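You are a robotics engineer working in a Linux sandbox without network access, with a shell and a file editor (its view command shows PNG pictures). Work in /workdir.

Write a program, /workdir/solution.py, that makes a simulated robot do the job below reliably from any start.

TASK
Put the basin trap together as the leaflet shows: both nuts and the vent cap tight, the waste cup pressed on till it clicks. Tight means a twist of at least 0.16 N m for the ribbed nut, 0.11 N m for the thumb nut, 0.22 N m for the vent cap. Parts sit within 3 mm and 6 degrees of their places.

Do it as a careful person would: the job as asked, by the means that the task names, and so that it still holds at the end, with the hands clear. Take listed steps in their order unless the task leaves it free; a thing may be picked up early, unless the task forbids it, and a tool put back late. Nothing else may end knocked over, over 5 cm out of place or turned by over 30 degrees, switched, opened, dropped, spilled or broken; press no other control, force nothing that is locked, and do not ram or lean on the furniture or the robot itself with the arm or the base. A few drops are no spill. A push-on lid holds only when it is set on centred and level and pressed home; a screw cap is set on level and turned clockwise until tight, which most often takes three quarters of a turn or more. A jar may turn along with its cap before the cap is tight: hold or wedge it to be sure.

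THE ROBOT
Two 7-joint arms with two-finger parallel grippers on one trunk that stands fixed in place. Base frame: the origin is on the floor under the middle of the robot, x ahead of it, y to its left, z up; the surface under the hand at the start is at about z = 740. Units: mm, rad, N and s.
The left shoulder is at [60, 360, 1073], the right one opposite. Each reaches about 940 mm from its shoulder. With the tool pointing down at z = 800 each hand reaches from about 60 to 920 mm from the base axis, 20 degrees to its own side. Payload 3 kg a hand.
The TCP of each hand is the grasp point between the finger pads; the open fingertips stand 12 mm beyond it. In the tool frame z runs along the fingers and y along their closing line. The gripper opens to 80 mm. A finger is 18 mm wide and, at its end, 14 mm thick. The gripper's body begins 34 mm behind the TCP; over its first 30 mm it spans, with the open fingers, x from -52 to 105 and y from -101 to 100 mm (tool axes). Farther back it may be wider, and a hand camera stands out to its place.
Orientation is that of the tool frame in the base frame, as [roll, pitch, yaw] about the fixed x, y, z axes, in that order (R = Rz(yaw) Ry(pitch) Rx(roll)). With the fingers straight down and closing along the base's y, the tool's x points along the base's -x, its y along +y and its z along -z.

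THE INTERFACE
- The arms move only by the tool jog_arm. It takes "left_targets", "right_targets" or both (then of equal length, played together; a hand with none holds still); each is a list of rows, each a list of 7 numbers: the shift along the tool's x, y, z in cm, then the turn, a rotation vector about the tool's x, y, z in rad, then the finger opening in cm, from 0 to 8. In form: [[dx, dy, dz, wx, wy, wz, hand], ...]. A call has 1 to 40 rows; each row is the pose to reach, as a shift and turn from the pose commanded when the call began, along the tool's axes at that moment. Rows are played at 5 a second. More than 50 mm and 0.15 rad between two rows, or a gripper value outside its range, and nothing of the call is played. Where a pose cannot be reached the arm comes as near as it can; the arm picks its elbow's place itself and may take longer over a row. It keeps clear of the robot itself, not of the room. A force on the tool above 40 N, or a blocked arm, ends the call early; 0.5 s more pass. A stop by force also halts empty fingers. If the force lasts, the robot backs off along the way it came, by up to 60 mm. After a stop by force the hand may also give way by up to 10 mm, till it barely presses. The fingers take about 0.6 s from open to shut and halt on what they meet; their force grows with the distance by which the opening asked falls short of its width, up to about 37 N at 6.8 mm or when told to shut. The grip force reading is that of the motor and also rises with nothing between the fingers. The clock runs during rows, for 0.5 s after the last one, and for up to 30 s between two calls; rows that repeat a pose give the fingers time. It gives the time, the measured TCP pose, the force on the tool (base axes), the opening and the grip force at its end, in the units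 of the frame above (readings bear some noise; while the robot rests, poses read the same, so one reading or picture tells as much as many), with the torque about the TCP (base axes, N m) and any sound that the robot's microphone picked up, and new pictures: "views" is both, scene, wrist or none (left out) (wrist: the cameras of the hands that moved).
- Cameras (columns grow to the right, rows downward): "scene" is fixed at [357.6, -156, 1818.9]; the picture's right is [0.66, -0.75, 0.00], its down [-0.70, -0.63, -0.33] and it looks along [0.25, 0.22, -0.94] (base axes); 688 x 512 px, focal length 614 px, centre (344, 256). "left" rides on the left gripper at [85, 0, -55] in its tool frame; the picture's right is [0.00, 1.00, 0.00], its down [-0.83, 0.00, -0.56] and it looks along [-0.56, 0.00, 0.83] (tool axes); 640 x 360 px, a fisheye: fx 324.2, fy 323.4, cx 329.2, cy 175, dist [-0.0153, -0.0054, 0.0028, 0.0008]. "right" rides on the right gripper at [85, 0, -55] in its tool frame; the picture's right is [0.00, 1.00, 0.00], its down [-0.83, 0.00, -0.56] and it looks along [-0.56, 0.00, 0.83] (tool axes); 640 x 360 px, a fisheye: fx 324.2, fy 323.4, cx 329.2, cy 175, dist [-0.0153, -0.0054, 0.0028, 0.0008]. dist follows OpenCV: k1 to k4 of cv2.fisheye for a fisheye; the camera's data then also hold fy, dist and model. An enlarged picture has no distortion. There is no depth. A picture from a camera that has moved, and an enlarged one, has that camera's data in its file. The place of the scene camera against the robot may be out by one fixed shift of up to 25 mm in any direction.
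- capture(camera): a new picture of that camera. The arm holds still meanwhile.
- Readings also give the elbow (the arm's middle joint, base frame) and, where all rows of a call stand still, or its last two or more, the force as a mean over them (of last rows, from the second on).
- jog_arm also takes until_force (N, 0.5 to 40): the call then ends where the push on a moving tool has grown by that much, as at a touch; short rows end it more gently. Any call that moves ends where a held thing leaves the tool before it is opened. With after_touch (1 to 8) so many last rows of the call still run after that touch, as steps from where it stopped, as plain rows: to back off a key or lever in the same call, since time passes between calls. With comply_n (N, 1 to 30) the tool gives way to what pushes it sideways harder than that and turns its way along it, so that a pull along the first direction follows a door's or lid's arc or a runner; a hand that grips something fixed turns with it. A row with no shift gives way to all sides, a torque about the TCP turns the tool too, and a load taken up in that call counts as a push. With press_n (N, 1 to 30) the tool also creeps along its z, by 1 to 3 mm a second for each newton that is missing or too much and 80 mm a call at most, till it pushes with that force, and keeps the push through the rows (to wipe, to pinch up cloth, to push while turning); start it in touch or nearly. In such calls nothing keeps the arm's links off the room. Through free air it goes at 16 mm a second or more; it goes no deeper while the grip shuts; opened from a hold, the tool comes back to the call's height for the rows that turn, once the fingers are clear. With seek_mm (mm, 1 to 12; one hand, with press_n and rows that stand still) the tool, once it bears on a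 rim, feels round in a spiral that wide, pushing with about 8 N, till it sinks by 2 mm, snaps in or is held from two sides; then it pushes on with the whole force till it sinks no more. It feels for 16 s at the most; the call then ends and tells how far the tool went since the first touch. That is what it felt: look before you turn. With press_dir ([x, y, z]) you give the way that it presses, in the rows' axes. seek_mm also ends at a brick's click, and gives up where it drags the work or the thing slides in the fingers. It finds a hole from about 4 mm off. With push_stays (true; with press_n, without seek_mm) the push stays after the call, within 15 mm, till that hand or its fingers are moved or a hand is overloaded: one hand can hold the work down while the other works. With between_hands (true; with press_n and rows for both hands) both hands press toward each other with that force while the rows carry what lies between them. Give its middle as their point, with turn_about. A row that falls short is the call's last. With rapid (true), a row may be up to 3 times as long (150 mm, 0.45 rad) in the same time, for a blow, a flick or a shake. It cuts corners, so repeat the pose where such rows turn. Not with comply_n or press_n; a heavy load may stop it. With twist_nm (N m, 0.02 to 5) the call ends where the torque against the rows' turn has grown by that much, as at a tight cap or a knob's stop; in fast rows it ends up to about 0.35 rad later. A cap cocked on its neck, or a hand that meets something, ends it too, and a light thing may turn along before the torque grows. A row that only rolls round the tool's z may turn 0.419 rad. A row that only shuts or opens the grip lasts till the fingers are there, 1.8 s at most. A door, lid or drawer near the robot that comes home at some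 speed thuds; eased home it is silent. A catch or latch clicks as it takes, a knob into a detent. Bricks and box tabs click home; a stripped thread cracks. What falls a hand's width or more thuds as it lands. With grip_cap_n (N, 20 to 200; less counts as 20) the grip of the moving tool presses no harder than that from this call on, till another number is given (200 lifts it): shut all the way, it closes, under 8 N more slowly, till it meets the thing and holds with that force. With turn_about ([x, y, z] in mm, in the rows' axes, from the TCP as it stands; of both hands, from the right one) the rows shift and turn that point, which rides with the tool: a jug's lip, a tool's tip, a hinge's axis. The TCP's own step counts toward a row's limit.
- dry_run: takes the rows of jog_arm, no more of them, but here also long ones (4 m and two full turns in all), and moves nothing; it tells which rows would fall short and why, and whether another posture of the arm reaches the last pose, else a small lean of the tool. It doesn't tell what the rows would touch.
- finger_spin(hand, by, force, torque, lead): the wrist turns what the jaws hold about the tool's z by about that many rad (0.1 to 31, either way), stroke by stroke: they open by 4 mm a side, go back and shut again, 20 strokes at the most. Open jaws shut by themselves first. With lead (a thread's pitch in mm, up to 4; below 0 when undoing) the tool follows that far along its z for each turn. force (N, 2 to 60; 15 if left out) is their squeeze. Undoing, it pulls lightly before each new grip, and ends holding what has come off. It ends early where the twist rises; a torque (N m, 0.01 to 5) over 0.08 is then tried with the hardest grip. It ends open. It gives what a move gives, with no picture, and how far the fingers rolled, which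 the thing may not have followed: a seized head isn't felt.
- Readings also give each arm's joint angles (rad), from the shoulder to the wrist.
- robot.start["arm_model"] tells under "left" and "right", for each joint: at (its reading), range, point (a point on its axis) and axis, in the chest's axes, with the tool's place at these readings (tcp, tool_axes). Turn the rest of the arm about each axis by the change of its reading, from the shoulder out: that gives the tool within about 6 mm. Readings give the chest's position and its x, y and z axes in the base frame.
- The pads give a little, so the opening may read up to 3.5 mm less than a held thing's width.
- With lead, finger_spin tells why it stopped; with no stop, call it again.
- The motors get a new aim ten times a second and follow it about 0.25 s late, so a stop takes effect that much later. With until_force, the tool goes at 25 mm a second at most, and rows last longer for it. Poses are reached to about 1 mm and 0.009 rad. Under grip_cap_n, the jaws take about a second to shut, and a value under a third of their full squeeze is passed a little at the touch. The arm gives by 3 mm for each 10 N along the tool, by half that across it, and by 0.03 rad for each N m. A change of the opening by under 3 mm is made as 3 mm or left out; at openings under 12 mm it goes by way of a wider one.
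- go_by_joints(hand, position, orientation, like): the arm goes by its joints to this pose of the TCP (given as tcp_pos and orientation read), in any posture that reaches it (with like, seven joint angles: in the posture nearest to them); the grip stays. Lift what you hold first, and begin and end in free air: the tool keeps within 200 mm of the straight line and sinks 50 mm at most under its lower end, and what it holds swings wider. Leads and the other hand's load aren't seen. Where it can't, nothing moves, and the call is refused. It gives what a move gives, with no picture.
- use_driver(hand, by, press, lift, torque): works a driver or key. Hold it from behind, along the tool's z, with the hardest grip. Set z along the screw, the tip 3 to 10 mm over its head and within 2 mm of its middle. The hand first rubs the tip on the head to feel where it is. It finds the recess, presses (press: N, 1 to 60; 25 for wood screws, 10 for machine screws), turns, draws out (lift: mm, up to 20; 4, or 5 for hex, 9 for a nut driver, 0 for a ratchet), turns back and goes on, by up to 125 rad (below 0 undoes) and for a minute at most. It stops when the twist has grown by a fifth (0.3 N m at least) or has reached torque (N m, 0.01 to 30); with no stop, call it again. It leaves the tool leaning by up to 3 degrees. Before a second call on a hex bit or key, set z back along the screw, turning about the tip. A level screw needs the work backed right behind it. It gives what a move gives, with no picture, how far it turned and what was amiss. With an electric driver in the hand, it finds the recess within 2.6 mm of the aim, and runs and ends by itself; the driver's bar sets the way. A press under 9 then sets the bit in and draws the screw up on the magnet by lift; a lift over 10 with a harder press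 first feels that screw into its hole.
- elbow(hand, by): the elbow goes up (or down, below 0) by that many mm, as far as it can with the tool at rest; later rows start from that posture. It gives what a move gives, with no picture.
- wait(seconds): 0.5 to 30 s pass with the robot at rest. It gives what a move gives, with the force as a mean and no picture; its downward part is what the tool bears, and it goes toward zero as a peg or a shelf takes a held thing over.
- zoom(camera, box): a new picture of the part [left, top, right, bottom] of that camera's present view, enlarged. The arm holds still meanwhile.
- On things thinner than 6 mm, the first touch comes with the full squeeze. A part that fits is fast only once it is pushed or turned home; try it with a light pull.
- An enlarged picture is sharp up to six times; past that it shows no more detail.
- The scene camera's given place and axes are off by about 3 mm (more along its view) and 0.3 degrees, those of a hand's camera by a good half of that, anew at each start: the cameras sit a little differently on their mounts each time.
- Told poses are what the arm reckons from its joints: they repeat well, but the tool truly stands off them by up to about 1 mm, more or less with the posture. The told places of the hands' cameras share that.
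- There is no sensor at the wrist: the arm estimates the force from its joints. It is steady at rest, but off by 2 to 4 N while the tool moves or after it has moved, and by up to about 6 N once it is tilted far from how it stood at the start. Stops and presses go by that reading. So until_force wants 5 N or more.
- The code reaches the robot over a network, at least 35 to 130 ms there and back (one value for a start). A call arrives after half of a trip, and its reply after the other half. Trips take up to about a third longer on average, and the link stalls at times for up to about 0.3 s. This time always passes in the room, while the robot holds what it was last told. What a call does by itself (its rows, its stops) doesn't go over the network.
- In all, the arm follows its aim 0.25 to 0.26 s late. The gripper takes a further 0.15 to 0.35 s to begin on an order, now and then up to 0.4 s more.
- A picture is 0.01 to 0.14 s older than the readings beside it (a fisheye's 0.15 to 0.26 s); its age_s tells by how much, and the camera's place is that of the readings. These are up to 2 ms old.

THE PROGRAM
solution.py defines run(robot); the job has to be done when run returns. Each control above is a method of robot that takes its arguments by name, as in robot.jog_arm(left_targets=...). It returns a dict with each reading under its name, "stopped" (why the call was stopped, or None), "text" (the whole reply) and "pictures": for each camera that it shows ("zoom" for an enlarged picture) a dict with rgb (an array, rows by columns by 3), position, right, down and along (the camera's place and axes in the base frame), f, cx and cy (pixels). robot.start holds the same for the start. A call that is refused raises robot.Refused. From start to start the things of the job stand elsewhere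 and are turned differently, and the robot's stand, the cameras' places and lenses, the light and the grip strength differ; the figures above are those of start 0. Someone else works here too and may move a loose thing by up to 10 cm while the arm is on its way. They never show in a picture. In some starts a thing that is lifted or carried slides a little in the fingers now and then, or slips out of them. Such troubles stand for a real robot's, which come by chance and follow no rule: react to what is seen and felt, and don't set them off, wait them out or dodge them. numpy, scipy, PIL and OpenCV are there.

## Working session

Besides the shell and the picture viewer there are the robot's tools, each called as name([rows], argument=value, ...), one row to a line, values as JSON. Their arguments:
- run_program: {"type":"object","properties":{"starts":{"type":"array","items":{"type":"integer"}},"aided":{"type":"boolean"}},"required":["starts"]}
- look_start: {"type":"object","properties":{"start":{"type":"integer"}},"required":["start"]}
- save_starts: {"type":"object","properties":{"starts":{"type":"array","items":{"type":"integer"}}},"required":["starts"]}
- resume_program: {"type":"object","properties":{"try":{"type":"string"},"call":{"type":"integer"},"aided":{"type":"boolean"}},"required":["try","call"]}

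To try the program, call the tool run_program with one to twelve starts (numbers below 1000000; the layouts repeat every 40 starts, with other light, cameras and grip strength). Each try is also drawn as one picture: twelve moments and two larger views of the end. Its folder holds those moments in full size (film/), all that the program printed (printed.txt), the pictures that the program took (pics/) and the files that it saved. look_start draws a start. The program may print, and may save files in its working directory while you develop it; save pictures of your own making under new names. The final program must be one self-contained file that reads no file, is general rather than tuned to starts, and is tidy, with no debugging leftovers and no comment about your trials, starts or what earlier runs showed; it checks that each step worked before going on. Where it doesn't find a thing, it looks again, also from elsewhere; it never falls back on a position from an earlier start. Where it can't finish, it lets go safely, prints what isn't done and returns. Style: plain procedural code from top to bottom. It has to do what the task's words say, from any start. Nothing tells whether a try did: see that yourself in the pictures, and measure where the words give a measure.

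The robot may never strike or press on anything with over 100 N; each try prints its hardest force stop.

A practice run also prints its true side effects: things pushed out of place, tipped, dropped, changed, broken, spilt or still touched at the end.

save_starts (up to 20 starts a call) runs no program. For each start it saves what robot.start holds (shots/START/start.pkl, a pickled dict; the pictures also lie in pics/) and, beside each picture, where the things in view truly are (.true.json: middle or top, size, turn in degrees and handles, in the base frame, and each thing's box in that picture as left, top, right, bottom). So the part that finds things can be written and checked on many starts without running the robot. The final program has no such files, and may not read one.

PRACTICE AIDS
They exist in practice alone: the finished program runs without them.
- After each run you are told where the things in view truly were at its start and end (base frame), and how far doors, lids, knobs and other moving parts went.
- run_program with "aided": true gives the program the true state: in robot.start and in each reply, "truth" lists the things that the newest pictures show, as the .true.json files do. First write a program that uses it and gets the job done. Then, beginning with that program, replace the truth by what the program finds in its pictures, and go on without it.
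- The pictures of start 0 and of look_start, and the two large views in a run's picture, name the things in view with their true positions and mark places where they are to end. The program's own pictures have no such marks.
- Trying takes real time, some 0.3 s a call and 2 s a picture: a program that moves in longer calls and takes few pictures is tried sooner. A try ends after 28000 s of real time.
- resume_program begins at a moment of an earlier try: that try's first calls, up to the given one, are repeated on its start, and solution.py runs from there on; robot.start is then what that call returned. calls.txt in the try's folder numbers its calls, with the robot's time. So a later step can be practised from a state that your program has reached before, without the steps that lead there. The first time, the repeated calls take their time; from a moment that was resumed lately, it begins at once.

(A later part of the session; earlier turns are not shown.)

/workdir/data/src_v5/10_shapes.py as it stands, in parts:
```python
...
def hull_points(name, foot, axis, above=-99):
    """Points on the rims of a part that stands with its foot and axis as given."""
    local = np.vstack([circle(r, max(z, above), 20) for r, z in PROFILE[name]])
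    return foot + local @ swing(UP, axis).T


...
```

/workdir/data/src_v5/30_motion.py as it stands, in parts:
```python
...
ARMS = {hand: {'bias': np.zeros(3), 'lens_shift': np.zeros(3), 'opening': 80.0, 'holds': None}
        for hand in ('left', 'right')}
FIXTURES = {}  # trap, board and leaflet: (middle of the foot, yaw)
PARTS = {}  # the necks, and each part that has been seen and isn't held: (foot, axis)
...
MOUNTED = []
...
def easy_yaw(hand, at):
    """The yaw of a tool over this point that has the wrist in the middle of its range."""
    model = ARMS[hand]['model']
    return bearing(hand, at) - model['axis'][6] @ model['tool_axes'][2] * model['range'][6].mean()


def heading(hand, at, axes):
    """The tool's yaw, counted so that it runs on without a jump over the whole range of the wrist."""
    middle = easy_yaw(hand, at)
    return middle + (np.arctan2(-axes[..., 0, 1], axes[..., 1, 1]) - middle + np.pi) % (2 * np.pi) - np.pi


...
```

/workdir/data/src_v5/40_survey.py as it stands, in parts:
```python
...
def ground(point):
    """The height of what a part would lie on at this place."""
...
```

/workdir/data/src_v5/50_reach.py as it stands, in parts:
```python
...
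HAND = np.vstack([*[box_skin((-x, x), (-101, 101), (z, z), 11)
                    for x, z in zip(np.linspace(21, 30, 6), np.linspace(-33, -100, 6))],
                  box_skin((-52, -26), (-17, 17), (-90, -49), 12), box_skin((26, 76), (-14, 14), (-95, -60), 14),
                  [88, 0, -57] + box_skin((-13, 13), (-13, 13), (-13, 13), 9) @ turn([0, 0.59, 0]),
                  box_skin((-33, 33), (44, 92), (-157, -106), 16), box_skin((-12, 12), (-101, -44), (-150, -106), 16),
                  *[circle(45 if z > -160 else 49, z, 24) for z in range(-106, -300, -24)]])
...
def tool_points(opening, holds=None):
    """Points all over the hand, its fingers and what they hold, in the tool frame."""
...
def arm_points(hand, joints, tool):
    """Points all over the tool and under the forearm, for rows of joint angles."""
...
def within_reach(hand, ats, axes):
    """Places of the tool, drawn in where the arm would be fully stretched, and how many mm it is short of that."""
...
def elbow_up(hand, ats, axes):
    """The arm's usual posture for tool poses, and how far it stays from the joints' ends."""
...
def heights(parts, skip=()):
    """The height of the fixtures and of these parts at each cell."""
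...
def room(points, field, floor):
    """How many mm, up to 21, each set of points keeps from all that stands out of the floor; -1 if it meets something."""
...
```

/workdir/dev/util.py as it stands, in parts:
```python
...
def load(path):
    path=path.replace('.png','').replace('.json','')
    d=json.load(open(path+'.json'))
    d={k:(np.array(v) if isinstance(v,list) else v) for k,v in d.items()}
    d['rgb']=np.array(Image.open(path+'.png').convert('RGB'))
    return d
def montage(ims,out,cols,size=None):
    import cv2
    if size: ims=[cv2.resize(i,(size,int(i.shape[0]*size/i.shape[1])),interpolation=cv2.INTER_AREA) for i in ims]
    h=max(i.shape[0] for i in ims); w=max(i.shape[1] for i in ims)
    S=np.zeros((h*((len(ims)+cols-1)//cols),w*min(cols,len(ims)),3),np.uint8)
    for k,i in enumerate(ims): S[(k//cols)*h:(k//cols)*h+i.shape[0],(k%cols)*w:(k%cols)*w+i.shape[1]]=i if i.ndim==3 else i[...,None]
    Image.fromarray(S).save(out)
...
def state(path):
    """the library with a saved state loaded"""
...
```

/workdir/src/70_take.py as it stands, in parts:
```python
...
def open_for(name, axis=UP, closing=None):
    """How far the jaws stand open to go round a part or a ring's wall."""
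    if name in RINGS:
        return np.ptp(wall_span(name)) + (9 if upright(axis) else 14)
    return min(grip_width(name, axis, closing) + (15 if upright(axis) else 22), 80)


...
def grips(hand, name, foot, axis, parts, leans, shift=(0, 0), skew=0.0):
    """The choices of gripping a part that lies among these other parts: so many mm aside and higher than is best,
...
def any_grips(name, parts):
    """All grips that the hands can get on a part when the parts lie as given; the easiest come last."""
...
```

```bash
cd /workdir; ls runs/050_start294 | grep -v fit_ | tr '\n' ' '; python3 dev/dig.py 050_start294 | grep -v examine | tail -50; grep -n "examine" runs/050_start294/log.txt | head -40
```

```text
calls.pkl calls.txt film film.png log.txt pics printed.txt solution.py state_119.pkl state_128.pkl state_172.pkl state_208.pkl state_245.pkl state_290.pkl state_330.pkl state_369.pkl state_407.pkl state_52.pkl state_71.pkl state_92.pkl view_001.jpg view_001.pkl view_002.jpg view_002.pkl view_003.jpg view_003.pkl view_004.jpg view_004.pkl view_005.jpg view_005.pkl view_006.jpg view_006.pkl view_007.jpg view_007.pkl view_008.jpg view_008.pkl view_009.jpg view_009.pkl view_010.jpg view_010.pkl view_011.jpg view_011.pkl view_012.jpg view_012.pkl view_013.jpg view_013.pkl view_014.jpg view_014.pkl view_015.jpg view_015.pkl view_016.jpg view_016.pkl view_017.jpg view_017.pkl view_018.jpg view_018.pkl view_019.jpg view_019.pkl view_020.jpg view_020.pkl view_021.jpg view_021.pkl view_022.jpg view_022.pkl view_023.jpg view_023.pkl view_024.jpg view_024.pkl view_025.jpg view_025.pkl view_026.jpg view_026.pkl view_027.jpg view_027.pkl view_028.jpg view_028.pkl view_029.jpg view_029.pkl view_030.jpg view_030.pkl view_031.jpg view_031.pkl view_032.jpg view_032.pkl view_033.jpg view_033.pkl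 view_034.jpg view_034.pkl view_035.jpg view_035.pkl view_036.jpg view_036.pkl view_037.jpg view_037.pkl view_038.jpg view_038.pkl view_039.jpg view_039.pkl view_040.jpg view_040.pkl view_041.jpg view_041.pkl view_042.jpg view_042.pkl view_043.jpg view_043.pkl view_044.jpg view_044.pkl view_045.jpg view_045.pkl view_046.jpg view_046.pkl view_047.jpg view_047.pkl view_048.jpg view_048.pkl view_049.jpg view_049.pkl view_050.jpg view_050.pkl view_051.jpg view_051.pkl view_052.jpg view_052.pkl view_053.jpg view_053.pkl view_054.jpg view_054.pkl view_055.jpg view_055.pkl view_056.jpg view_056.pkl view_057.jpg view_057.pkl view_058.jpg view_058.pkl view_059.jpg view_059.pkl view_060.jpg view_060.pkl view_061.jpg view_061.pkl view_062.jpg view_062.pkl view_063.jpg view_063.pkl view_064.jpg view_064.pkl view_065.jpg view_065.pkl view_066.jpg view_066.pkl view_067.jpg view_067.pkl view_068.jpg view_068.pkl view_069.jpg view_069.pkl view_070.jpg view_070.pkl view_071.jpg view_071.pkl view_072.jpg view_072.pkl view_073.jpg view_073.pkl view_074.jpg view_074.pkl view_075.jpg view_075.pkl view_076.jpg view_076.pkl view_077.jpg view_077.pkl view_078.jpg view_078.pkl view_079.jpg view_079.pkl view_080.jpg view_080.pkl view_081.jpg view_081.pkl view_082.jpg view_082.pkl view_083.jpg view_083.pkl view_084.jpg view_084.pkl view_085.jpg view_085.pkl [196 t551] raise_elbow<travel elbow l [ 636.9   72.6 1098.9] w 79.7 F [ 0.  -1.5  0.5] {'by': 200} ['left hand out of reach, approached as far as the arm can: row 1']
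[208 t576] !! TROUBLE in search the red ring is not to be seen
[208 t576] !! TROUBLE in mount the red ring is not to be seen
[208 t576] == search ring
[219 t611] raise_elbow<travel elbow r [678.1 -23.6 921.5] w 80.0 F [-1.8 -1.8  0.1] {'by': 200} ['right hand out of reach, approached as far as the arm can: row 1']
[240 t661] raise_elbow<travel elbow r [ 719.5 -150.2 1100.7] w 80.0 F [-1.3 -2.3  1.2] {'by': 200} ['right hand out of reach, approached as far as the arm can: row 1']
[244 t671] raise_elbow<travel elbow r [680.5 -22.5 921.5] w 80.0 F [-1.5 -0.7  0.1] {'by': 200} ['right hand out of reach, approached as far as the arm can: row 1']
[245 t671] !! TROUBLE in search the red ring is not to be seen
[245 t671] !! TROUBLE in mount the red ring is not to be seen
[245 t671] == search ring
[255 t700] raise_elbow<travel elbow r [ 689.6  -53.8 1100.6] w 80.0 F [-2.  -3.1  0.2] {'by': 200} ['right hand out of reach, approached as far as the arm can: row 1']
[259 t710] raise_elbow<travel elbow r [677.8 -22.3 922. ] w 80.0 F [-0.9 -2.1  0.4] {'by': 200} ['right hand out of reach, approached as far as the arm can: row 1']
[269 t733] raise_elbow<travel elbow l [ 714.3  171.7 1100.7] w 79.7 F [-0.5 -2.  -0.5] {'by': 200} ['left hand out of reach, approached as far as the arm can: row 1']
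[274 t744] raise_elbow<park elbow l [ 349.7  429.8 1121.7] w 79.7 F [ 0.  -0.4 -0.2] {'by': 200} ['left hand out of reach, approached as far as the arm can: row 1']
[282 t762] raise_elbow<travel elbow r [ 713.6 -167.6 1099.1] w 80.0 F [-3.5 -2.8 -0.1] {'by': 200} ['right hand out of reach, approached as far as the arm can: row 1']
[286 t773] raise_elbow<travel elbow r [681.4 -20.5 921.4] w 80.0 F [-3.7 -2.3 -0.9] {'by': 200} ['right hand out of reach, approached as far as the arm can: row 1']
[290 t777] !! TROUBLE in search the red ring is not to be seen
[290 t777] !! TROUBLE in mount the red ring is not to be seen
[290 t777] == search ring
[300 t805] raise_elbow<travel elbow r [ 689.6  -53.7 1099.6] w 80.0 F [-1.8 -2.9 -0.4] {'by': 200} ['right hand out of reach, approached as far as the arm can: row 1']
[304 t815] raise_elbow<travel elbow r [677.5 -21.1 922.1] w 80.0 F [-2.4 -2.  -0.2] {'by': 200} ['right hand out of reach, approached as far as the arm can: row 1']
[314 t839] raise_elbow<travel elbow l [ 706.9  200.5 1100.2] w 79.7 F [-0.2 -0.7  0.4] {'by': 200} ['left hand out of reach, approached as far as the arm can: row 1']
[326 t866] raise_elbow<travel elbow r [ 705.3 -139.8 1099.2] w 80.0 F [-1.5 -2.2 -0.1] {'by': 200} ['right hand out of reach, approached as far as the arm can: row 1']
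[329 t876] raise_elbow<travel elbow r [680.9 -21.8 921.6] w 80.0 F [-0.8 -3.9  0.1] {'by': 200} ['right hand out of reach, approached as far as the arm can: row 1']
[330 t876] !! TROUBLE in search the red ring is not to be seen
[330 t876] !! TROUBLE in mount the red ring is not to be seen
[330 t876] == search ring
[342 t912] raise_elbow<travel elbow r [681.8 -22.9 909.8] w 80.0 F [-1.7 -1.3 -1.1] {'by': 200} ['right hand out of reach, approached as far as the arm can: row 1']
[368 t975] raise_elbow<travel elbow r [679.2 -22.8 922.5] w 80.0 F [-1.7 -2.3  0.1] {'by': 200} ['right hand out of reach, approached as far as the arm can: row 1']
[369 t975] !! TROUBLE in search the red ring is not to be seen
[369 t975] !! TROUBLE in mount the red ring is not to be seen
[369 t975] == search ring
[378 t1003] raise_elbow<travel elbow r [ 688.5  -52.2 1100.3] w 80.0 F [-0.6 -2.1  0.4] {'by': 200} ['right hand out of reach, approached as far as the arm can: row 1']
[382 t1012] raise_elbow<travel elbow r [677.4 -22.2 922. ] w 80.0 F [-0.3 -2.6  0.4] {'by': 200} ['right hand out of reach, approached as far as the arm can: row 1']
[392 t1036] raise_elbow<travel elbow l [ 707.3   92.  1101.1] w 79.7 F [ 0.2 -1.5 -0.8] {'by': 200} ['left hand out of reach, approached as far as the arm can: row 1']
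[406 t1072] raise_elbow<travel elbow r [680.6 -24.5 922.3] w 80.0 F [-0.9 -2.1 -0.9] {'by': 200} ['right hand out of reach, approached as far as the arm can: row 1']
[407 t1072] == bring ring
[407 t1072]   -> False
[407 t1072] !! TROUBLE in mount no hand gets at the red ring
[409 t1084] END mounted 3 real 860 s cpu 90 s
Trouble: the red ring slipped out of the fingers.
Trouble: no hand gets at the red ring.
Trouble: the red ring is not to be seen.
Trouble: the red ring is not to be seen.
Trouble: the red ring is not to be seen.
Trouble: the red ring is not to be seen.
Trouble: the red ring is not to be seen.
Trouble: no hand gets at the red ring.
Not mounted: red ring, valve seat, valve float, vent cap, waste cup, black gasket, strainer, thumb nut, drain cover

94:[130 t376]   FIT 26 examine ring [640.7  -77.09 862.68] d(tool) [-2.  -0.4  4.3] tilt [-0.1 -0. ] up 0 share 0.71 sup -1 col 0.00  true [688.0, -23.0, 760.0] tilt 126
95:[130 t376]   FIT 27 examine ring [640.57 -75.99 863.5 ] d(tool) [-0.9 -0.4  3.5] tilt [-3.1 -0.9] up 3 share 0.67 sup -3 col 0.00  true [688.0, -23.0, 760.0] tilt 126
96:[130 t376]   FIT 28 examine ring [640.67 -74.83 867.56] d(tool) [ 0.2 -0.1  7.4] tilt [-0.1 -0. ] up 0 share 0.44 sup -32 col 0.00  true [688.0, -23.0, 760.0] tilt 126
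97:[130 t376]   FIT 29 examine ring [639.87 -74.79 873.42] d(tool) [ 0.4 -0.9  1.6] tilt [16.1 13.6] up 22 share 0.58 sup -15 col 0.00  true [688.0, -23.0, 760.0] tilt 126
98:[130 t376]   FIT 30 examine ring [637.6  -75.47 876.01] d(tool) [ 0.  -3.2  7. ] tilt [-0.1 -0. ] up 0 share 0.35 sup -68 col 0.00  true [688.0, -23.0, 760.0] tilt 126
99:[130 t376]   FIT 31 examine ring [639.83 -74.7  873.51] d(tool) [ 0.5 -0.9  9.5] tilt [15.9 13.9] up 22 share 0.50 sup -37 col 0.00  true [688.0, -23.0, 760.0] tilt 126
100:[130 t376]   FIT 32 examine ring [639.05 -72.31 880.4 ] d(tool) [ 3.  -1.3 10.6] tilt [-0.1 -0. ] up 0 share 0.22 sup -86 col 0.00  true [688.0, -23.0, 760.0] tilt 126
101:[130 t376]   FIT 33 examine ring [639.4  -71.74 881.33] d(tool) [ 3.5 -0.9  9.7] tilt [-0.5 20.2] up 21 share 0.31 sup -70 col 0.00  true [688.0, -23.0, 760.0] tilt 126
102:[130 t376]   FIT 34 examine ring [642.68 -75.84 871.27] d(tool) [-0.9  0.9  7.5] tilt [14.7 28.6] up 34 share 0.50 sup -33 col 0.00  true [688.0, -23.0, 760.0] tilt 126
103:[130 t376]   FIT 35 examine ring [642.57 -75.47 871.73] d(tool) [-1.2  1.   7.1] tilt [14.2 29.3] up 35 share 0.56 sup -26 col 0.00  true [688.0, -23.0, 760.0] tilt 126
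104:[130 t376]   FIT 36 examine ring [639.74 -74.54 873.75] d(tool) [-0.2 -1.1  5.1] tilt [15.7 13.6] up 21 share 0.56 sup -21 col 0.00  true [688.0, -23.0, 760.0] tilt 126
105:[130 t376]   FIT 37 examine ring [640.11 -75.46 871.45] d(tool) [-1.  -0.2  7.4] tilt [16.   5.3] up 17 share 0.58 sup -21 col 0.00  true [688.0, -23.0, 760.0] tilt 126
106:[130 t376]   FIT 38 examine ring [640.9  -76.15 869.95] d(tool) [-1.2  0.8  8.9] tilt [16.3 -1.5] up 17 share 0.59 sup -24 col 0.00  true [688.0, -23.0, 760.0] tilt 126
107:[130 t376]   FIT 39 examine ring [639.07 -77.27 869.99] d(tool) [-1.4 -1.3  8.8] tilt [  7.5 -26.9] up 29 share 0.43 sup -44 col 0.00  true [688.0, -23.0, 760.0] tilt 126
108:[130 t376]   FIT 40 examine ring [641.73 -81.67 873.96] d(tool) [-5.8  0.1  4.9] tilt [-8.5 17.9] up 20 share 0.40 sup -40 col 0.00  true [688.0, -23.0, 760.0] tilt 126
109:[130 t376]   FIT 41 examine ring [641.97 -77.79 872.27] d(tool) [-2.2  0.3  6.5] tilt [-11.4  25.1] up 29 share 0.46 sup -35 col 0.00  true [688.0, -23.0, 760.0] tilt 126
110:[134 t395]   FIT 42 examine ring [641.23 -73.96 861.36] d(tool) [-1.2 -0.1  5.6] tilt [-0.  0.] up 0 share 0.95 sup 25 col 0.00  true [688.0, -23.0, 760.0] tilt 126
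111:[134 t395]   FIT 43 examine ring [641.22 -73.82 861.44] d(tool) [-1.3 -0.   5.6] tilt [ 0.9 -0.4] up 1 share 0.94 sup 24 col 0.00  true [688.0, -23.0, 760.0] tilt 126
112:[134 t395]   FIT 44 examine ring [640.27 -75.55 865.87] d(tool) [0.6 0.3 9.1] tilt [-0.  0.] up 0 share 0.54 sup -16 col 0.00  true [688.0, -23.0, 760.0] tilt 126
113:[134 t395]   FIT 45 examine ring [640.86 -74.89 868.99] d(tool) [-0.2 -0.   6. ] tilt [17.5 -0.4] up 18 share 0.76 sup 11 col 0.00  true [688.0, -23.0, 760.0] tilt 126
114:[134 t395]   FIT 46 examine ring [640.36 -76.04 874.3 ] d(tool) [1.1 0.1 8.7] tilt [-0.  0.] up 0 share 0.42 sup -49 col 0.00  true [688.0, -23.0, 760.0] tilt 126
115:[134 t395]   FIT 47 examine ring [639.92 -76.63 871.99] d(tool) [ 1.8  0.3 11. ] tilt [12.9 -1.8] up 13 share 0.55 sup -16 col 0.00  true [688.0, -23.0, 760.0] tilt 126
116:[134 t395]   FIT 48 examine ring [640.59 -76.01 881.97] d(tool) [ 1.  -0.1  9. ] tilt [-0.  0.] up 0 share 0.50 sup -36 col 0.00  true [688.0, -23.0, 760.0] tilt 126
117:[134 t395]   FIT 49 examine ring [639.3  -78.06 879.68] d(tool) [ 3.3  0.4 11.3] tilt [  1.2 -17.1] up 17 share 0.47 sup -39 col 0.00  true [688.0, -23.0, 760.0] tilt 126
118:[134 t395]   FIT 50 examine ring [642.45 -75.84 870.21] d(tool) [ 0.5 -1.   8.6] tilt [ 12.2 -27.5] up 32 share 0.49 sup -22 col 0.02  true [688.0, -23.0, 760.0] tilt 126
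119:[134 t395]   FIT 51 examine ring [642.79 -75.1  869.75] d(tool) [ 0.2 -1.5  9. ] tilt [ -6.3 -27.6] up 30 share 0.60 sup -8 col 0.00  true [688.0, -23.0, 760.0] tilt 126
120:[134 t395]   FIT 52 examine ring [639.15 -68.65 874.05] d(tool) [-4.7  3.3  4.8] tilt [-13.   -1.8] up 13 share 0.57 sup -18 col 0.00  true [688.0, -23.0, 760.0] tilt 126
121:[134 t395]   FIT 53 examine ring [639.16 -74.24 869.88] d(tool) [0.2 1.  8.9] tilt [ 2.6 26.2] up 27 share 0.53 sup -22 col 0.00  true [688.0, -23.0, 760.0] tilt 126
122:[134 t395]   FIT 54 examine ring [640.16 -75.78 869.11] d(tool) [ 0.6 -0.5  9.7] tilt [23.4  6.1] up 25 share 0.56 sup -21 col 0.00  true [688.0, -23.0, 760.0] tilt 126
123:[134 t395]   FIT 55 examine ring [640.39 -75.8  870.44] d(tool) [ 0.1 -0.3  8.4] tilt [15.6 -0.9] up 16 share 0.71 sup 3 col 0.00  true [688.0, -23.0, 760.0] tilt 126
124:[134 t395]   FIT 56 examine ring [640.31 -75.83 870.54] d(tool) [0.1 0.5 8.3] tilt [15.6 -1.5] up 16 share 0.70 sup 1 col 0.00  true [688.0, -23.0, 760.0] tilt 126
125:[134 t395]   FIT 57 examine ring [640.35 -75.48 870.12] d(tool) [0.2 1.1 8.7] tilt [16.6 -2.8] up 17 share 0.71 sup 6 col 0.00  true [688.0, -23.0, 760.0] tilt 126
128:[145 t422]   FIT 58 examine ring [682.92 -24.56 746.99] d(tool) [ 1.1  3.5 -7. ] tilt [-0.1  0.1] up 0 share 0.40 sup -25 col 0.87  true [688.0, -23.0, 760.0] tilt 126
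129:[145 t422]   FIT 59 examine ring [684.82 -23.8  744.91] d(tool) [ 3.   2.6 -4.9] tilt [-11.1   2.9] up 11 share 0.47 sup -17 col 0.76  true [688.0, -23.0, 760.0] tilt 126
130:[148 t426]   FIT 60 examine ring [685.84 -24.01 755.63] d(tool) [ 5.9 -0.5 -3.6] tilt [ 0.2 -0.2] up 0 share 0.47 sup -26 col 0.81  true [688.0, -23.0, 760.0] tilt 126
131:[148 t426]   FIT 61 examine ring [687.66 -24.01 756.14] d(tool) [ 7.7 -1.  -4.1] tilt [-9.8 12.1] up 16 share 0.64 sup -4 col 0.86  true [688.0, -23.0, 760.0] tilt 126
134:[172 t486]   FIT 62 examine ring [685.71 -24.78 756.3 ] d(tool) [ 3.8  1.5 -4.3] tilt [-0.3 -0.3] up 0 share 0.46 sup -25 col 0.88  true [688.0, -23.0, 760.0] tilt 126
135:[172 t486]   FIT 63 examine ring [687.84 -24.44 756.55] d(tool) [ 5.9  1.  -4.6] tilt [-11.    3.1] up 11 share 0.72 sup -1 col 0.92  true [688.0, -23.0, 760.0] tilt 126
145:[187 t527]   FIT 64 examine ring [685.76 -25.66 756.57] d(tool) [ 6.8  1.2 -4.6] tilt [-0.1 -0.2] up 0 share 0.38 sup -38 col 0.85  true [688.0, -23.0, 760.0] tilt 126
146:[187 t527]   FIT 65 examine ring [687.89 -24.98 756.54] d(tool) [ 8.9  0.4 -4.6] tilt [-11.2   3.9] up 12 share 0.65 sup -1 col 0.88  true [688.0, -23.0, 760.0] tilt 126
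```

```bash
cd /workdir; python3 - <<'E'
import sys; sys.path.insert(0,'dev')
import util, cv2, glob
ims=[cv2.imread(f)[...,::-1] for f in ['runs/050_start288/fit_060_gasket.jpg','runs/050_start294/fit_061_ring.jpg','runs/050_start294/fit_063_ring.jpg','runs/050_start294/fit_059_ring.jpg']]
util.montage(ims,'pics/m1.png',2,700)
E
ls runs/050_start288/film runs/050_start294/film
```

```text
runs/050_start288/film:
00_0s.png
01_31s.png
02_60s.png
03_98s.png
04_132s.png
05_185s.png
06_235s.png
07_292s.png
08_435s.png
09_682s.png
10_843s.png
11_987s.png

runs/050_start294/film:
00_0s.png
01_30s.png
02_82s.png
03_107s.png
04_160s.png
05_203s.png
06_349s.png
07_433s.png
08_607s.png
09_756s.png
10_988s.png
11_1084s.png
```

View /workdir/pics/m1.png

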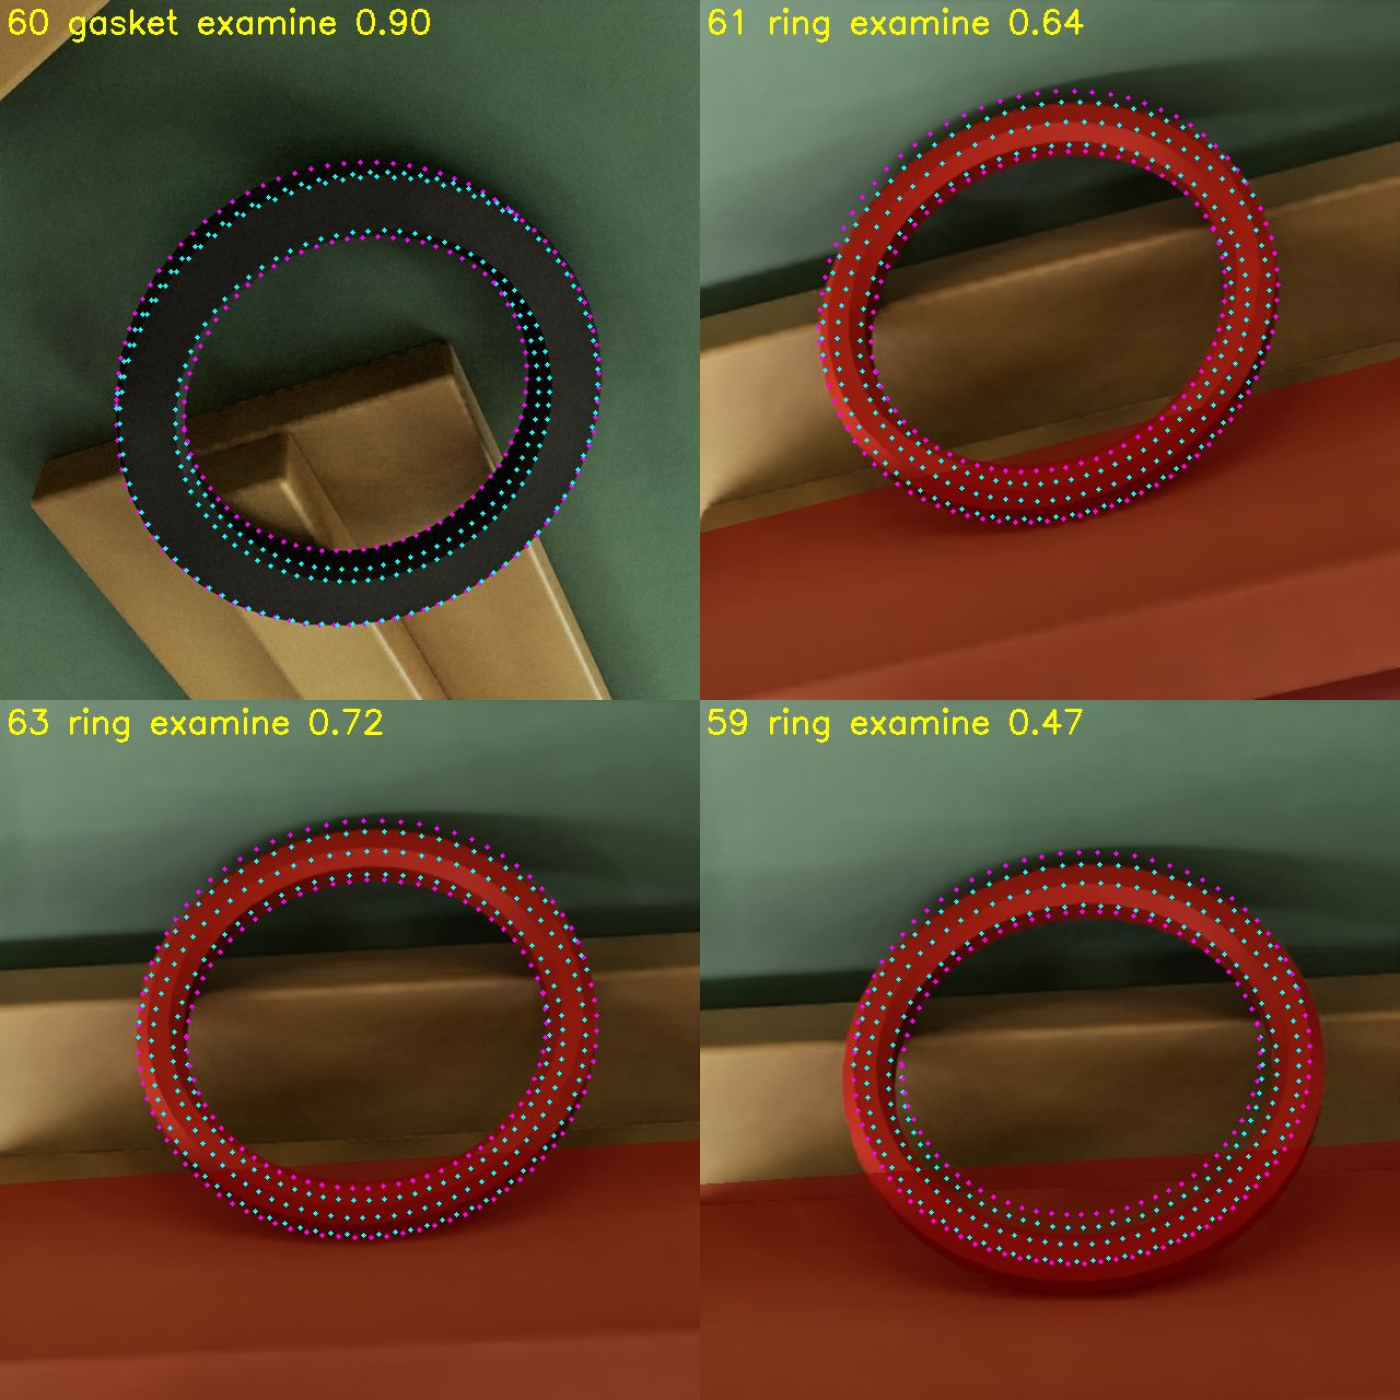

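```bash
cd /workdir; cat > /tmp/a.py <<'E'
import sys; sys.path.insert(0,'dev')
import util, numpy as np
L=util.state('050_start288/state_298.pkl'); globals().update(L)
print(FIXTURES, MOUNTED); 
for n,p in PARTS.items(): print(n,p)
name='gasket'; foot,axis=PARTS[name]
g=any_grips(name,PARTS); print(len(g))
for x in g[-5:]: print(x.hand,x.at,x.axes[:,2],x.axes[:,1],x.ease)
for hand in ARMS:
    for leans in ([0],(-0.6, -0.4, -0.2, 0, 0.2, 0.4)):
        G=grips(hand,name,foot,axis,PARTS,leans)
        ats=np.array([x.at for x in G]); axes=np.array([x.axes for x in G])
        field, floor = heights(PARTS, [name]), min(ground(foot), hull_points(name, foot, axis)[:, 2].min() + 3)
        (joints, leeway), spare = elbow_up(hand, ats, axes), within_reach(hand, ats, axes)[1]
        tool=tool_points(open_for(name, axis, axes[0][:, 1]) + 4)
        pts=arm_points(hand, joints, tool)
        kept = room(pts, field, floor)
        nh=len(HAND)
        kh=room(pts[:,:nh],field,floor); kf=room(pts[:,nh:len(tool)],field,floor); ka=room(pts[:,len(tool):],field,floor)
        twist = np.abs(heading(hand, ats, axes) - easy_yaw(hand, ats))
        print(hand,len(G),'floor',floor,'hand ok',(kh>=3).sum(),'finger ok',(kf>=3).sum(),'arm ok',(ka>=3).sum(),'spare',(spare>4).sum(),'lee',(leeway>.03).sum(),'all',((kept>=3)&(spare>4)&(leeway>.03)&(twist<2.55)).sum(), 'max ease',max(x.ease for x in G))
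        ok=(kf>=3)
        for k in np.flatnonzero(ok)[:40]: print('   ',ats[k],axes[k][:,2],axes[k][:,1],kh[k],kf[k],ka[k],round(spare[k]),round(leeway[k],2),round(twist[k],2),round(G[k].ease,1))
E
python3 /tmp/a.py 2>&1 | head -120
```

```text
{'trap': (array([690.08, -29.85, 740.  ]), np.float64(0.001313109689667567)), 'board': (array([750., 266., 740.]), np.float64(-0.3141592653589793)), 'leaflet': (array([978.,  14., 740.]), np.float64(0.03490658503988659))} ['pipe', 'washer', 'nut', 'ring', 'seat', 'float', 'cap', 'cup']
strainer (array([769., 313., 757.]), array([0., 0., 1.]))
thumb (array([ 612., -173.,  740.]), array([0., 0., 1.]))
cover (array([ 666., -409.,  740.]), array([0., 0., 1.]))
inlet (array([690.02,  15.49, 865.  ]), array([0., 0., 1.]))
vent (array([690.14, -75.2 , 885.  ]), array([0., 0., 1.]))
pipe (array([689.66,  15.79, 834.5 ]), array([0., 0., 1.]))
washer (array([689.86,  15.7 , 865.  ]), array([0., 0., 1.]))
nut (array([689.81,  15.85, 851.5 ]), array([0., 0., 1.]))
ring (array([690.43, -75.71, 867.  ]), array([0., 0., 1.]))
seat (array([689.79, -73.68, 870.7 ]), array([0., 0., 1.]))
float (array([689.26, -74.4 , 874.  ]), array([0., 0., 1.]))
cap (array([689.88, -75.12, 873.  ]), array([0., 0., 1.]))
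cup (array([690.99,  14.81, 900.1 ]), array([0., 0., 1.]))
gasket (array([688.31, 134.12, 749.4 ]), array([-0.32, -0.11,  0.94]))
0
left 255 floor 743.0 hand ok 172 finger ok 0 arm ok 255 spare 255 lee 255 all 0 max ease -0.9999999999999933
left 930 floor 743.0 hand ok 488 finger ok 0 arm ok 880 spare 925 lee 908 all 0 max ease -0.9999999999999933
right 255 floor 743.0 hand ok 134 finger ok 0 arm ok 240 spare 178 lee 255 all 0 max ease -0.99999999999999
right 930 floor 743.0 hand ok 392 finger ok 131 arm ok 759 spare 512 lee 927 all 0 max ease -0.99999999999999
    [708.11 147.07 767.57] [-0.43  0.37 -0.83] [0.66 0.76 0.  ] -1.0 3.0 -1.0 -56 0.4 2.16 -5.8
    [705.68 150.44 766.74] [-0.48  0.29 -0.83] [0.52 0.85 0.  ] -1.0 9.0 -1.0 -74 0.43 2.0 -6.2
    [702.83 153.31 765.76] [-0.52  0.21 -0.83] [0.37 0.93 0.  ] -1.0 21.0 -1.0 -91 0.45 1.84 -6.6
    [699.65 155.64 764.67] [-0.55  0.12 -0.83] [0.21 0.98 0.  ] -1.0 21.0 -1.0 -106 0.47 1.68 -6.8
    [696.23 157.39 763.49] [-0.56  0.03 -0.83] [0.05 1.   0.  ] -1.0 21.0 -1.0 -119 0.49 1.52 -7.0
    [692.63 158.55 762.25] [-0.56 -0.07 -0.83] [-0.12  0.99  0.  ] -1.0 21.0 -1.0 -129 0.5 1.35 -7.2
    [688.93 159.11 760.99] [-0.54 -0.16 -0.83] [-0.28  0.96  0.  ] -1.0 21.0 3.0 -135 0.51 1.19 -7.2
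    [705.34 115.95 761.69] [-0.51 -0.25 -0.83] [-0.44  0.9   0.  ] -1.0 21.0 -1.0 -130 0.51 0.97 -7.2
    [707.72 118.86 762.94] [-0.46 -0.33 -0.83] [-0.58  0.81  0.  ] -1.0 21.0 6.0 -135 0.52 0.8 -7.1
    [709.62 122.17 764.15] [-0.4  -0.4  -0.83] [-0.71  0.71  0.  ] -1.0 15.0 21.0 -137 0.52 0.64 -6.9
    [711.01 125.8  765.28] [-0.33 -0.46 -0.83] [-0.81  0.58  0.  ] -1.0 15.0 21.0 -136 0.52 0.47 -6.7
    [711.83 129.71 766.32] [-0.25 -0.51 -0.83] [-0.9   0.44  0.  ] -1.0 9.0 21.0 -131 0.51 0.31 -6.4
    [706.14 149.79 768.8 ] [ 0.21 -0.52 -0.83] [-0.93 -0.37  0.  ] 3.0 3.0 21.0 -67 0.42 0.5 -4.2
    [703.63 151.69 768.06] [-0.33  0.2  -0.92] [0.52 0.85 0.  ] -1.0 3.0 -1.0 -54 0.44 2.01 -4.3
    [700.6  154.21 767.08] [-0.36  0.14 -0.92] [0.37 0.93 0.  ] -1.0 6.0 -1.0 -65 0.45 1.84 -4.5
    [697.3  156.15 765.98] [-0.38  0.08 -0.92] [0.21 0.98 0.  ] -1.0 6.0 -1.0 -74 0.46 1.68 -4.7
    [693.83 157.51 764.8 ] [-0.39  0.02 -0.92] [0.05 1.   0.  ] -1.0 9.0 0.0 -82 0.47 1.52 -4.9
    [690.24 158.27 763.57] [-0.39 -0.05 -0.92] [-0.12  0.99  0.  ] -1.0 15.0 9.0 -88 0.48 1.36 -5.0
    [686.62 158.43 762.3 ] [-0.37 -0.11 -0.92] [-0.28  0.96  0.  ] -1.0 15.0 21.0 -91 0.49 1.19 -5.0
    [710.55 139.77 769.78] [ 0.02 -0.39 -0.92] [-1.   -0.05  0.  ] -1.0 3.0 21.0 -70 0.46 0.18 -3.6
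    [709.12 143.8  770.07] [ 0.08 -0.38 -0.92] [-0.98 -0.21  0.  ] -1.0 6.0 21.0 -60 0.45 0.34 -3.2
    [707.04 147.56 770.11] [ 0.14 -0.36 -0.92] [-0.93 -0.37  0.  ] -1.0 3.0 21.0 -49 0.43 0.5 -2.9
    [694.75 156.71 766.79] [-0.19  0.04 -0.98] [0.21 0.98 0.  ] -1.0 9.0 6.0 -44 0.44 1.68 -3.0
    [691.22 157.63 765.61] [-0.2   0.01 -0.98] [0.05 1.   0.  ] -1.0 9.0 9.0 -46 0.44 1.52 -3.1
    [687.65 157.96 764.37] [-0.2  -0.02 -0.98] [-0.12  0.99  0.  ] -1.0 9.0 15.0 -48 0.45 1.36 -3.2
    [684.12 157.7  763.11] [-0.19 -0.06 -0.98] [-0.28  0.96  0.  ] -1.0 9.0 21.0 -48 0.45 1.19 -3.2
    [709.64 125.2  768.44] [-0.09 -0.18 -0.98] [-0.9   0.44  0.  ] 9.0 3.0 21.0 -46 0.45 0.31 -2.9
    [710.62 129.   769.34] [-0.06 -0.19 -0.98] [-0.96  0.28  0.  ] 0.0 3.0 21.0 -46 0.45 0.14 -2.8
    [710.98 133.03 770.07] [-0.02 -0.2  -0.98] [-0.99  0.12  0.  ] -1.0 6.0 21.0 -44 0.45 0.02 -2.6
    [710.68 137.16 770.59] [ 0.01 -0.2  -0.98] [-1.   -0.05  0.  ] -1.0 9.0 21.0 -41 0.44 0.18 -2.5
    [697.67 155.45 767.73] [-0.19  0.07 -0.98] [-0.35 -0.94  0.  ] -1.0 3.0 6.0 -41 0.43 1.32 -4.0
    [694.22 156.88 766.62] [-0.2   0.04 -0.98] [-0.19 -0.98  0.  ] -1.0 9.0 6.0 -44 0.44 1.48 -4.1
    [690.68 157.72 765.43] [-0.2   0.   -0.98] [-0.02 -1.    0.  ] -1.0 9.0 9.0 -47 0.44 1.65 -4.2
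    [687.11 157.96 764.19] [-0.2  -0.03 -0.98] [ 0.14 -0.99  0.  ] -1.0 9.0 15.0 -48 0.44 1.81 -3.4
    [683.59 157.61 762.92] [-0.19 -0.06 -0.98] [ 0.31 -0.95  0.  ] -1.0 9.0 21.0 -48 0.44 1.97 -3.7
    [703.19 152.11 767.92] [-0.34  0.19 -0.92] [-0.5  -0.87  0.  ] -1.0 6.0 -1.0 -55 0.44 1.16 -5.1
    [700.12 154.54 766.92] [-0.36  0.14 -0.92] [-0.35 -0.94  0.  ] -1.0 6.0 -1.0 -66 0.45 1.32 -5.6
    [696.79 156.39 765.81] [-0.38  0.07 -0.92] [-0.19 -0.98  0.  ] -1.0 9.0 -1.0 -75 0.46 1.49 -5.8
    [693.29 157.66 764.62] [-0.39  0.01 -0.92] [-0.02 -1.    0.  ] -1.0 9.0 3.0 -83 0.47 1.65 -6.2
    [689.7  158.33 763.38] [-0.39 -0.06 -0.92] [ 0.14 -0.99  0.  ] -1.0 15.0 9.0 -88 0.48 1.81 -6.3
```

```bash
cd /workdir; cat dev/t_mc.py; cat dev/x_drop.py; cat dev/ed.py; cat dev/lint.py; ls dev data; cp -r src data/src_v6
```

```text
"""offline Monte Carlo of fallen parts: python3 dev/t_mc.py N layout..."""
import sys,io,contextlib; sys.path.insert(0,'dev')
from t_grip import *
def put(robot,d):
    a=ARMS[d.hand]; h,a['holds']=a['holds'],None; n=h['name']; ax=d.axes@h['axis']; mid=middle_of(n,d.at+d.axes@h['foot'],ax)
    t=RESTS[n][round(np.degrees(tilt_of(ax)))]; ax=leaning(t,np.arctan2(ax[1],ax[0])) if t>0.01 else UP
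    if n in RINGS and ax[2]<-0.9: ax=UP
    PARTS[n]=laid(n,np.r_[mid[:2],740],ax),ax; print('-> %s %d]'%(mid[:2].round(),np.degrees(t)),end=' ')
L['put_down']=put
rng=np.random.default_rng(1); tot=bad=0
for i in map(int,sys.argv[2:]):
    setup(i)
    with contextlib.redirect_stdout(io.StringIO()):
        for cur in STEPS: make_handy(None,cur)
    for cur in STEPS:
        keep=dict(PARTS); fx=dict(FIXTURES); pushed=list(PUSHED)
        tilts=sorted(set(RESTS[cur].round(3))) if cur not in RINGS else [0]
        for k in range(int(sys.argv[1])):
            t=rng.choice(tilts); ax=leaning(t,rng.uniform(0,6.28)) if t>0.01 else UP
            if cur in RINGS and ax[2]<-0.9: ax=UP
            field=heights(PARTS,[cur])
            while True:
                s=rng.uniform(0,.6); p=keep[cur][0]*(1-s)+home_of(cur)*s+rng.normal(0,55,3); p[2]=ground(p); foot=laid(cur,p,ax)
                pts=foot+SKIN[cur].reshape(-1,3)@swing(UP,ax).T
                if p[0]>FIXTURES['trap'][0][0]-240 and (field[cells_of(pts)]<=pts[:,2]+1).all(): break
            PARTS[cur]=foot,ax; out=io.StringIO(); ok=False
            with contextlib.redirect_stdout(out):
                for r in range(7):
                    if straight_grip(cur,*PARTS[cur],PARTS): ok=True; break
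                    if not (bring(None,cur,PARTS) or make_room(None,cur)): break
            tot+=1; bad+=not ok
            if not ok or r>3: print(i,cur,'OK' if ok else 'FAIL',r,'from trap',(p-FIXTURES['trap'][0]).round(),'axis',ax,out.getvalue()[:330],flush=True)
            PARTS.clear(); PARTS.update(keep); FIXTURES.update(fx); PUSHED[:]=pushed
        PARTS[cur]=home_of(cur),UP; MOUNTED.append(cur)
    MOUNTED.clear(); print('layout',i,FIXTURES['trap'][0][:2],'failed',bad,'of',tot,flush=True)
def drop(robot,name,pick,lean,place,h,rng):
    if name in LAST_SEEN: search(robot,name)
    foot,axis=PARTS[name]
    keep=GRIP[name]
    if name=='strainer': GRIP[name]=(0.3,55.5)
    g=easiest([g for hand in ARMS for g in grips(hand,name,foot,axis,PARTS,[pick])])
    if not g: raise Trouble('no grip for the test')
    try: take(robot,name,g)
    finally: GRIP[name]=keep
    hand=g.hand; arm=ARMS[hand]
    spot=FIXTURES['trap'][0]+[*place,0]
    yaws=easy_yaw(hand,spot)+rng.permutation(np.linspace(-2.2,2.2,23)); frames=np.array([tool_axes(y,lean) for y in yaws])
    for up in range(0,150,10):
        ats=spot+UP*(max(h,landing(arm['holds'],lean)[0])+up)-frames@middle_of(name,arm['holds']['foot'],arm['holds']['axis'])*[1,1,0]
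        e=ease(hand,ats,frames,tool_points(arm['width']+24,arm['holds']),heights(PARTS),TABLE)
        if e.max()>=0: break
    else: raise Trouble('no pose for the test')
    k=np.argmax(e>=0); travel(robot,hand,ats[k],frames[k])
    arm['holds']=None; move(robot,hand,opening=min(80,arm['width']+(14 if name in RINGS else 22)),rest=4); LAST_SEEN[name]=arm['at']
    move(robot,hand,arm['at']+UP*50)
    _log('DROPPED',name,'lean',pick,lean,'at',ats[k])
    open('state_%d.pkl'%_c[0],'wb').write(_state())
def recover(robot,name):
    grip=get_at(robot,name,{}); take(robot,name,grip); hand=grip.hand; arm=ARMS[hand]
    move(robot,hand,arm['at']+UP*40,rest=3); check_load(robot,hand)
    _log('RECOVERED',name,'held axis',load_pose(hand)[1],'truth',_T.get(name,(0,{}))[1].get('tilt'))
def run(robot):
    restore(robot)
    rng=np.random.default_rng(SEED)
    for name,*how in PLAN:
        if not persist(robot,1,drop,name,*how,rng): _log('NOT DROPPED',name); continue
        if not persist(robot,3,recover,name):
            _log('NOT RECOVERED',name,_T.get(name))
    persist(robot,1,lambda r:None)
    for hand in ARMS: park(robot,hand)
    open('state_%d.pkl'%_c[0],'wb').write(_state())
def sub(path, old, new):
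    import glob
    path=glob.glob('/workdir/src/%s*'%path)[0] if len(path)==2 else path
    s=open(path).read()
    assert s.count(old)==1, (path, s.count(old), old)
    open(path,'w').write(s.replace(old,new))
def redef(path, name, new):
    """replace the top-level function name by the text new"""
    import glob, re
    path=glob.glob('/workdir/src/%s*'%path)[0]
    s=open(path).read()
    m=re.search(r'^def %s\(.*?(?=^\S|\Z)'%name, s[s.index('def %s('%name):].replace('def %s('%name,'def %s('%name,1), re.S|re.M)
    a=s.index('def %s('%name); rest=s[a+4:]; e=re.search(r'^\S',rest[rest.index('\n'):],re.M)
    b=a+4+rest.index('\n')+e.start() if e else len(s)
    open(path,'w').write(s[:a]+(new.strip('\n')+'\n\n\n' if new.strip() else '')+s[b:])
import sys,dis,builtins,ast,inspect,types
src=open('/workdir/solution.py').read() if len(sys.argv)<2 else ''.join(open(f).read() for f in sys.argv[1:])
code=compile(src,'s','exec'); defined=set(dir(builtins)); used={}
def walk(c,top):
    for i in dis.get_instructions(c):
        if i.opname in('STORE_NAME','STORE_GLOBAL') and (top or i.opname=='STORE_GLOBAL'): defined.add(i.argval)
        if i.opname in('LOAD_GLOBAL','LOAD_NAME'): used.setdefault(i.argval,c.co_name)
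    for k in c.co_consts:
        if isinstance(k,types.CodeType): walk(k,False)
walk(code,True)
for n,w in used.items():
    if n not in defined and not n.startswith('__'): print('UNDEFINED',n,'in',w)
t=ast.parse(src); fn={}
for d in t.body:
    if isinstance(d,ast.FunctionDef): fn.setdefault(d.name,d)
print('unused:',[n for n in defined-set(dir(builtins)) if n not in used and n!='run' and not n.startswith('_')])
for c in ast.walk(t):
    if isinstance(c,ast.Call) and isinstance(c.func,ast.Name) and c.func.id in fn and not any(isinstance(a,ast.Starred) for a in c.args):
        a=fn[c.func.id].args; names=[x.arg for x in a.args]; need=names[:len(names)-len(a.defaults)]
        got=set(names[:len(c.args)])|{k.arg for k in c.keywords}
        if (len(c.args)>len(names) and not a.vararg) or (set(need)-got and None not in got) or (not a.kwarg and got-set(names)-{None}): print('CALL',c.func.id,'line',c.lineno)
print('longest line',max(len(l) for l in src.split('# ---- development only')[0].split('\n')))
data:
fixtures.pkl
shift1.txt
src_v1
src_v2
src_v3
src_v4
src_v5
survey_0.pkl
survey_1.pkl
survey_10.pkl
survey_11.pkl
survey_12.pkl
survey_13.pkl
survey_14.pkl
survey_15.pkl
survey_16.pkl
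survey_17.pkl
survey_18.pkl
survey_19.pkl
survey_2.pkl
survey_3.pkl
survey_4.pkl
survey_5.pkl
survey_6.pkl
survey_7.pkl
survey_8.pkl
survey_9.pkl

dev:
base0.py
cal.py
calls.py
dbg.py
dd.py
dig.py
ed.py
exp.py
lint.py
log.py
mk.sh
rs.sh
sheet.py
t_bias.py
t_col.py
t_fall.py
t_fit.py
t_grip.py
t_hold.py
t_hold2.py
t_hold3.py
t_l3.py
t_mc.py
t_ortho.py
t_parts.py
t_rings.py
t_shift.py
t_slips.py
t_sur.py
t_tight.py
t_trap.py
t_var.py
util.py
x_drop.py
x_ring.py
```

```bash
cd /workdir; grep -h "slipped" runs/*/printed.txt | sort | uniq -c; for d in runs/0{37,38,39,42,43,47,50}_*; do n=$(grep -c slipped $d/printed.txt); echo -n "$(basename $d):$n "; done; echo; cat shots/0/pics/*scene.true.json 2>/dev/null | python3 -c "
import json,sys
d=json.load(sys.stdin)
for t in (d if isinstance(d,list) else d.get('things',d)): print(t)" | head -30
```

```text
      1 Trouble: the black gasket slipped out of the fingers.
     10 Trouble: the blue washer slipped out of the fingers.
      4 Trouble: the drain cover slipped out of the fingers.
     18 Trouble: the inlet pipe slipped out of the fingers.
      2 Trouble: the red ring slipped out of the fingers.
      4 Trouble: the strainer slipped out of the fingers.
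     10 Trouble: the thumb nut slipped out of the fingers.
      1 Trouble: the valve seat slipped out of the fingers.
      2 Trouble: the vent cap slipped out of the fingers.
      2 Trouble: the waste cup slipped out of the fingers.
037_start47:0 037_start50:1 038_start42:0 038_start45:0 038_start46:0 038_start48:0 038_start49:0 038_start51:0 039_start41:0 039_start44:0 039_start52:0 039_start53:2 039_start54:0 039_start55:0 039_start56:0 039_start59:0 039_start83:1 039_start98:0 042_start120:0 042_start121:1 042_start122:1 042_start123:3 042_start125:1 042_start127:1 042_start130:1 042_start133:0 042_start137:0 042_start138:0 042_start53:0 042_start98:0 043_start124:0 043_start126:0 043_start128:0 043_start129:0 043_start131:0 043_start132:0 043_start134:0 043_start135:0 043_start136:1 043_start139:0 043_start161:2 043_start178:0 047_start280:0 047_start281:0 047_start282:1 047_start283:1 047_start284:2 047_start285:1 047_start286:0 047_start287:0 047_start289:0 047_start290:0 047_start293:0 047_start297:0 050_start288:1 050_start291:0 050_start292:0 050_start294:1 050_start295:0 050_start296:0 050_start298:0 050_start299:1 050_start320:0 050_start323:0 050_start333:0 050_start363:0 
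{'name': 'inlet pipe', 'centre': [583.0, 31.0, 782.0], 'size': [32.0, 32.0, 85.0], 'yaw': -175.0, 'tilt': 0, 'foot_top_z': [740.0, 825.0], 'box': [350, 275, 369, 305]}
{'name': 'blue washer', 'centre': [606.0, 263.0, 761.0], 'size': [41.0, 41.0, 8.0], 'yaw': -116.0, 'tilt': 0, 'foot_top_z': [757.0, 765.0], 'box': [262, 194, 285, 216]}
{'name': 'red ring', 'centre': [710.0, 480.0, 759.0], 'size': [47.0, 47.0, 5.0], 'yaw': -116.0, 'tilt': 0, 'foot_top_z': [757.0, 762.0], 'box': [219, 93, 242, 114]}
{'name': 'valve seat', 'centre': [567.0, -47.0, 752.0], 'size': [32.0, 32.0, 23.0], 'yaw': -84.0, 'tilt': 0, 'foot_top_z': [740.0, 763.0]}
{'name': 'valve float', 'centre': [631.0, 144.0, 756.0], 'size': [16.0, 16.0, 33.0], 'yaw': -103.0, 'tilt': 0, 'foot_top_z': [740.0, 773.0], 'box': [326, 230, 335, 243]}
{'name': 'black gasket', 'centre': [640.0, 334.0, 760.0], 'size': [57.0, 57.0, 6.0], 'yaw': -116.0, 'tilt': 0, 'foot_top_z': [757.0, 763.0], 'box': [244, 157, 274, 185]}
{'name': 'strainer', 'centre': [677.0, 411.0, 762.0], 'size': [57.0, 57.0, 11.0], 'yaw': -116.0, 'tilt': 0, 'foot_top_z': [757.0, 768.0], 'box': [229, 122, 259, 148]}
{'name': 'drain cover', 'centre': [554.0, -300.0, 751.0], 'size': [54.0, 54.0, 21.0], 'yaw': 44.0, 'tilt': 0, 'foot_top_z': [740.0, 761.0], 'box': [483, 439, 511, 453]}
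{'name': 'ribbed nut', 'centre': [510.0, 86.0, 753.0], 'size': [52.0, 52.0, 25.0], 'yaw': -22.0, 'tilt': 0, 'foot_top_z': [740.0, 765.0], 'box': [293, 289, 324, 321]}
{'name': 'vent cap', 'centre': [493.0, -217.0, 761.0], 'size': [46.0, 46.0, 41.0], 'yaw': -15.0, 'tilt': 0, 'foot_top_z': [740.0, 781.0], 'box': [422, 418, 453, 445]}
{'name': 'waste cup', 'centre': [807.0, 482.0, 774.0], 'size': [57.0, 57.0, 68.0], 'yaw': 58.0, 'tilt': 0, 'foot_top_z': [740.0, 808.0], 'box': [248, 53, 277, 86]}
{'name': 'thumb nut', 'centre': [780.0, 20.0, 746.0], 'size': [25.0, 25.0, 12.0], 'yaw': 127.0, 'tilt': 0, 'foot_top_z': [740.0, 752.0], 'box': [425, 216, 440, 231]}
{'name': 'ribbed board', 'centre': [657.0, 370.0, 748.0], 'size': [290.0, 60.0, 17.0], 'yaw': -116.0, 'tilt': 0, 'foot_top_z': [740.0, 757.0], 'box': [214, 93, 294, 227]}
```

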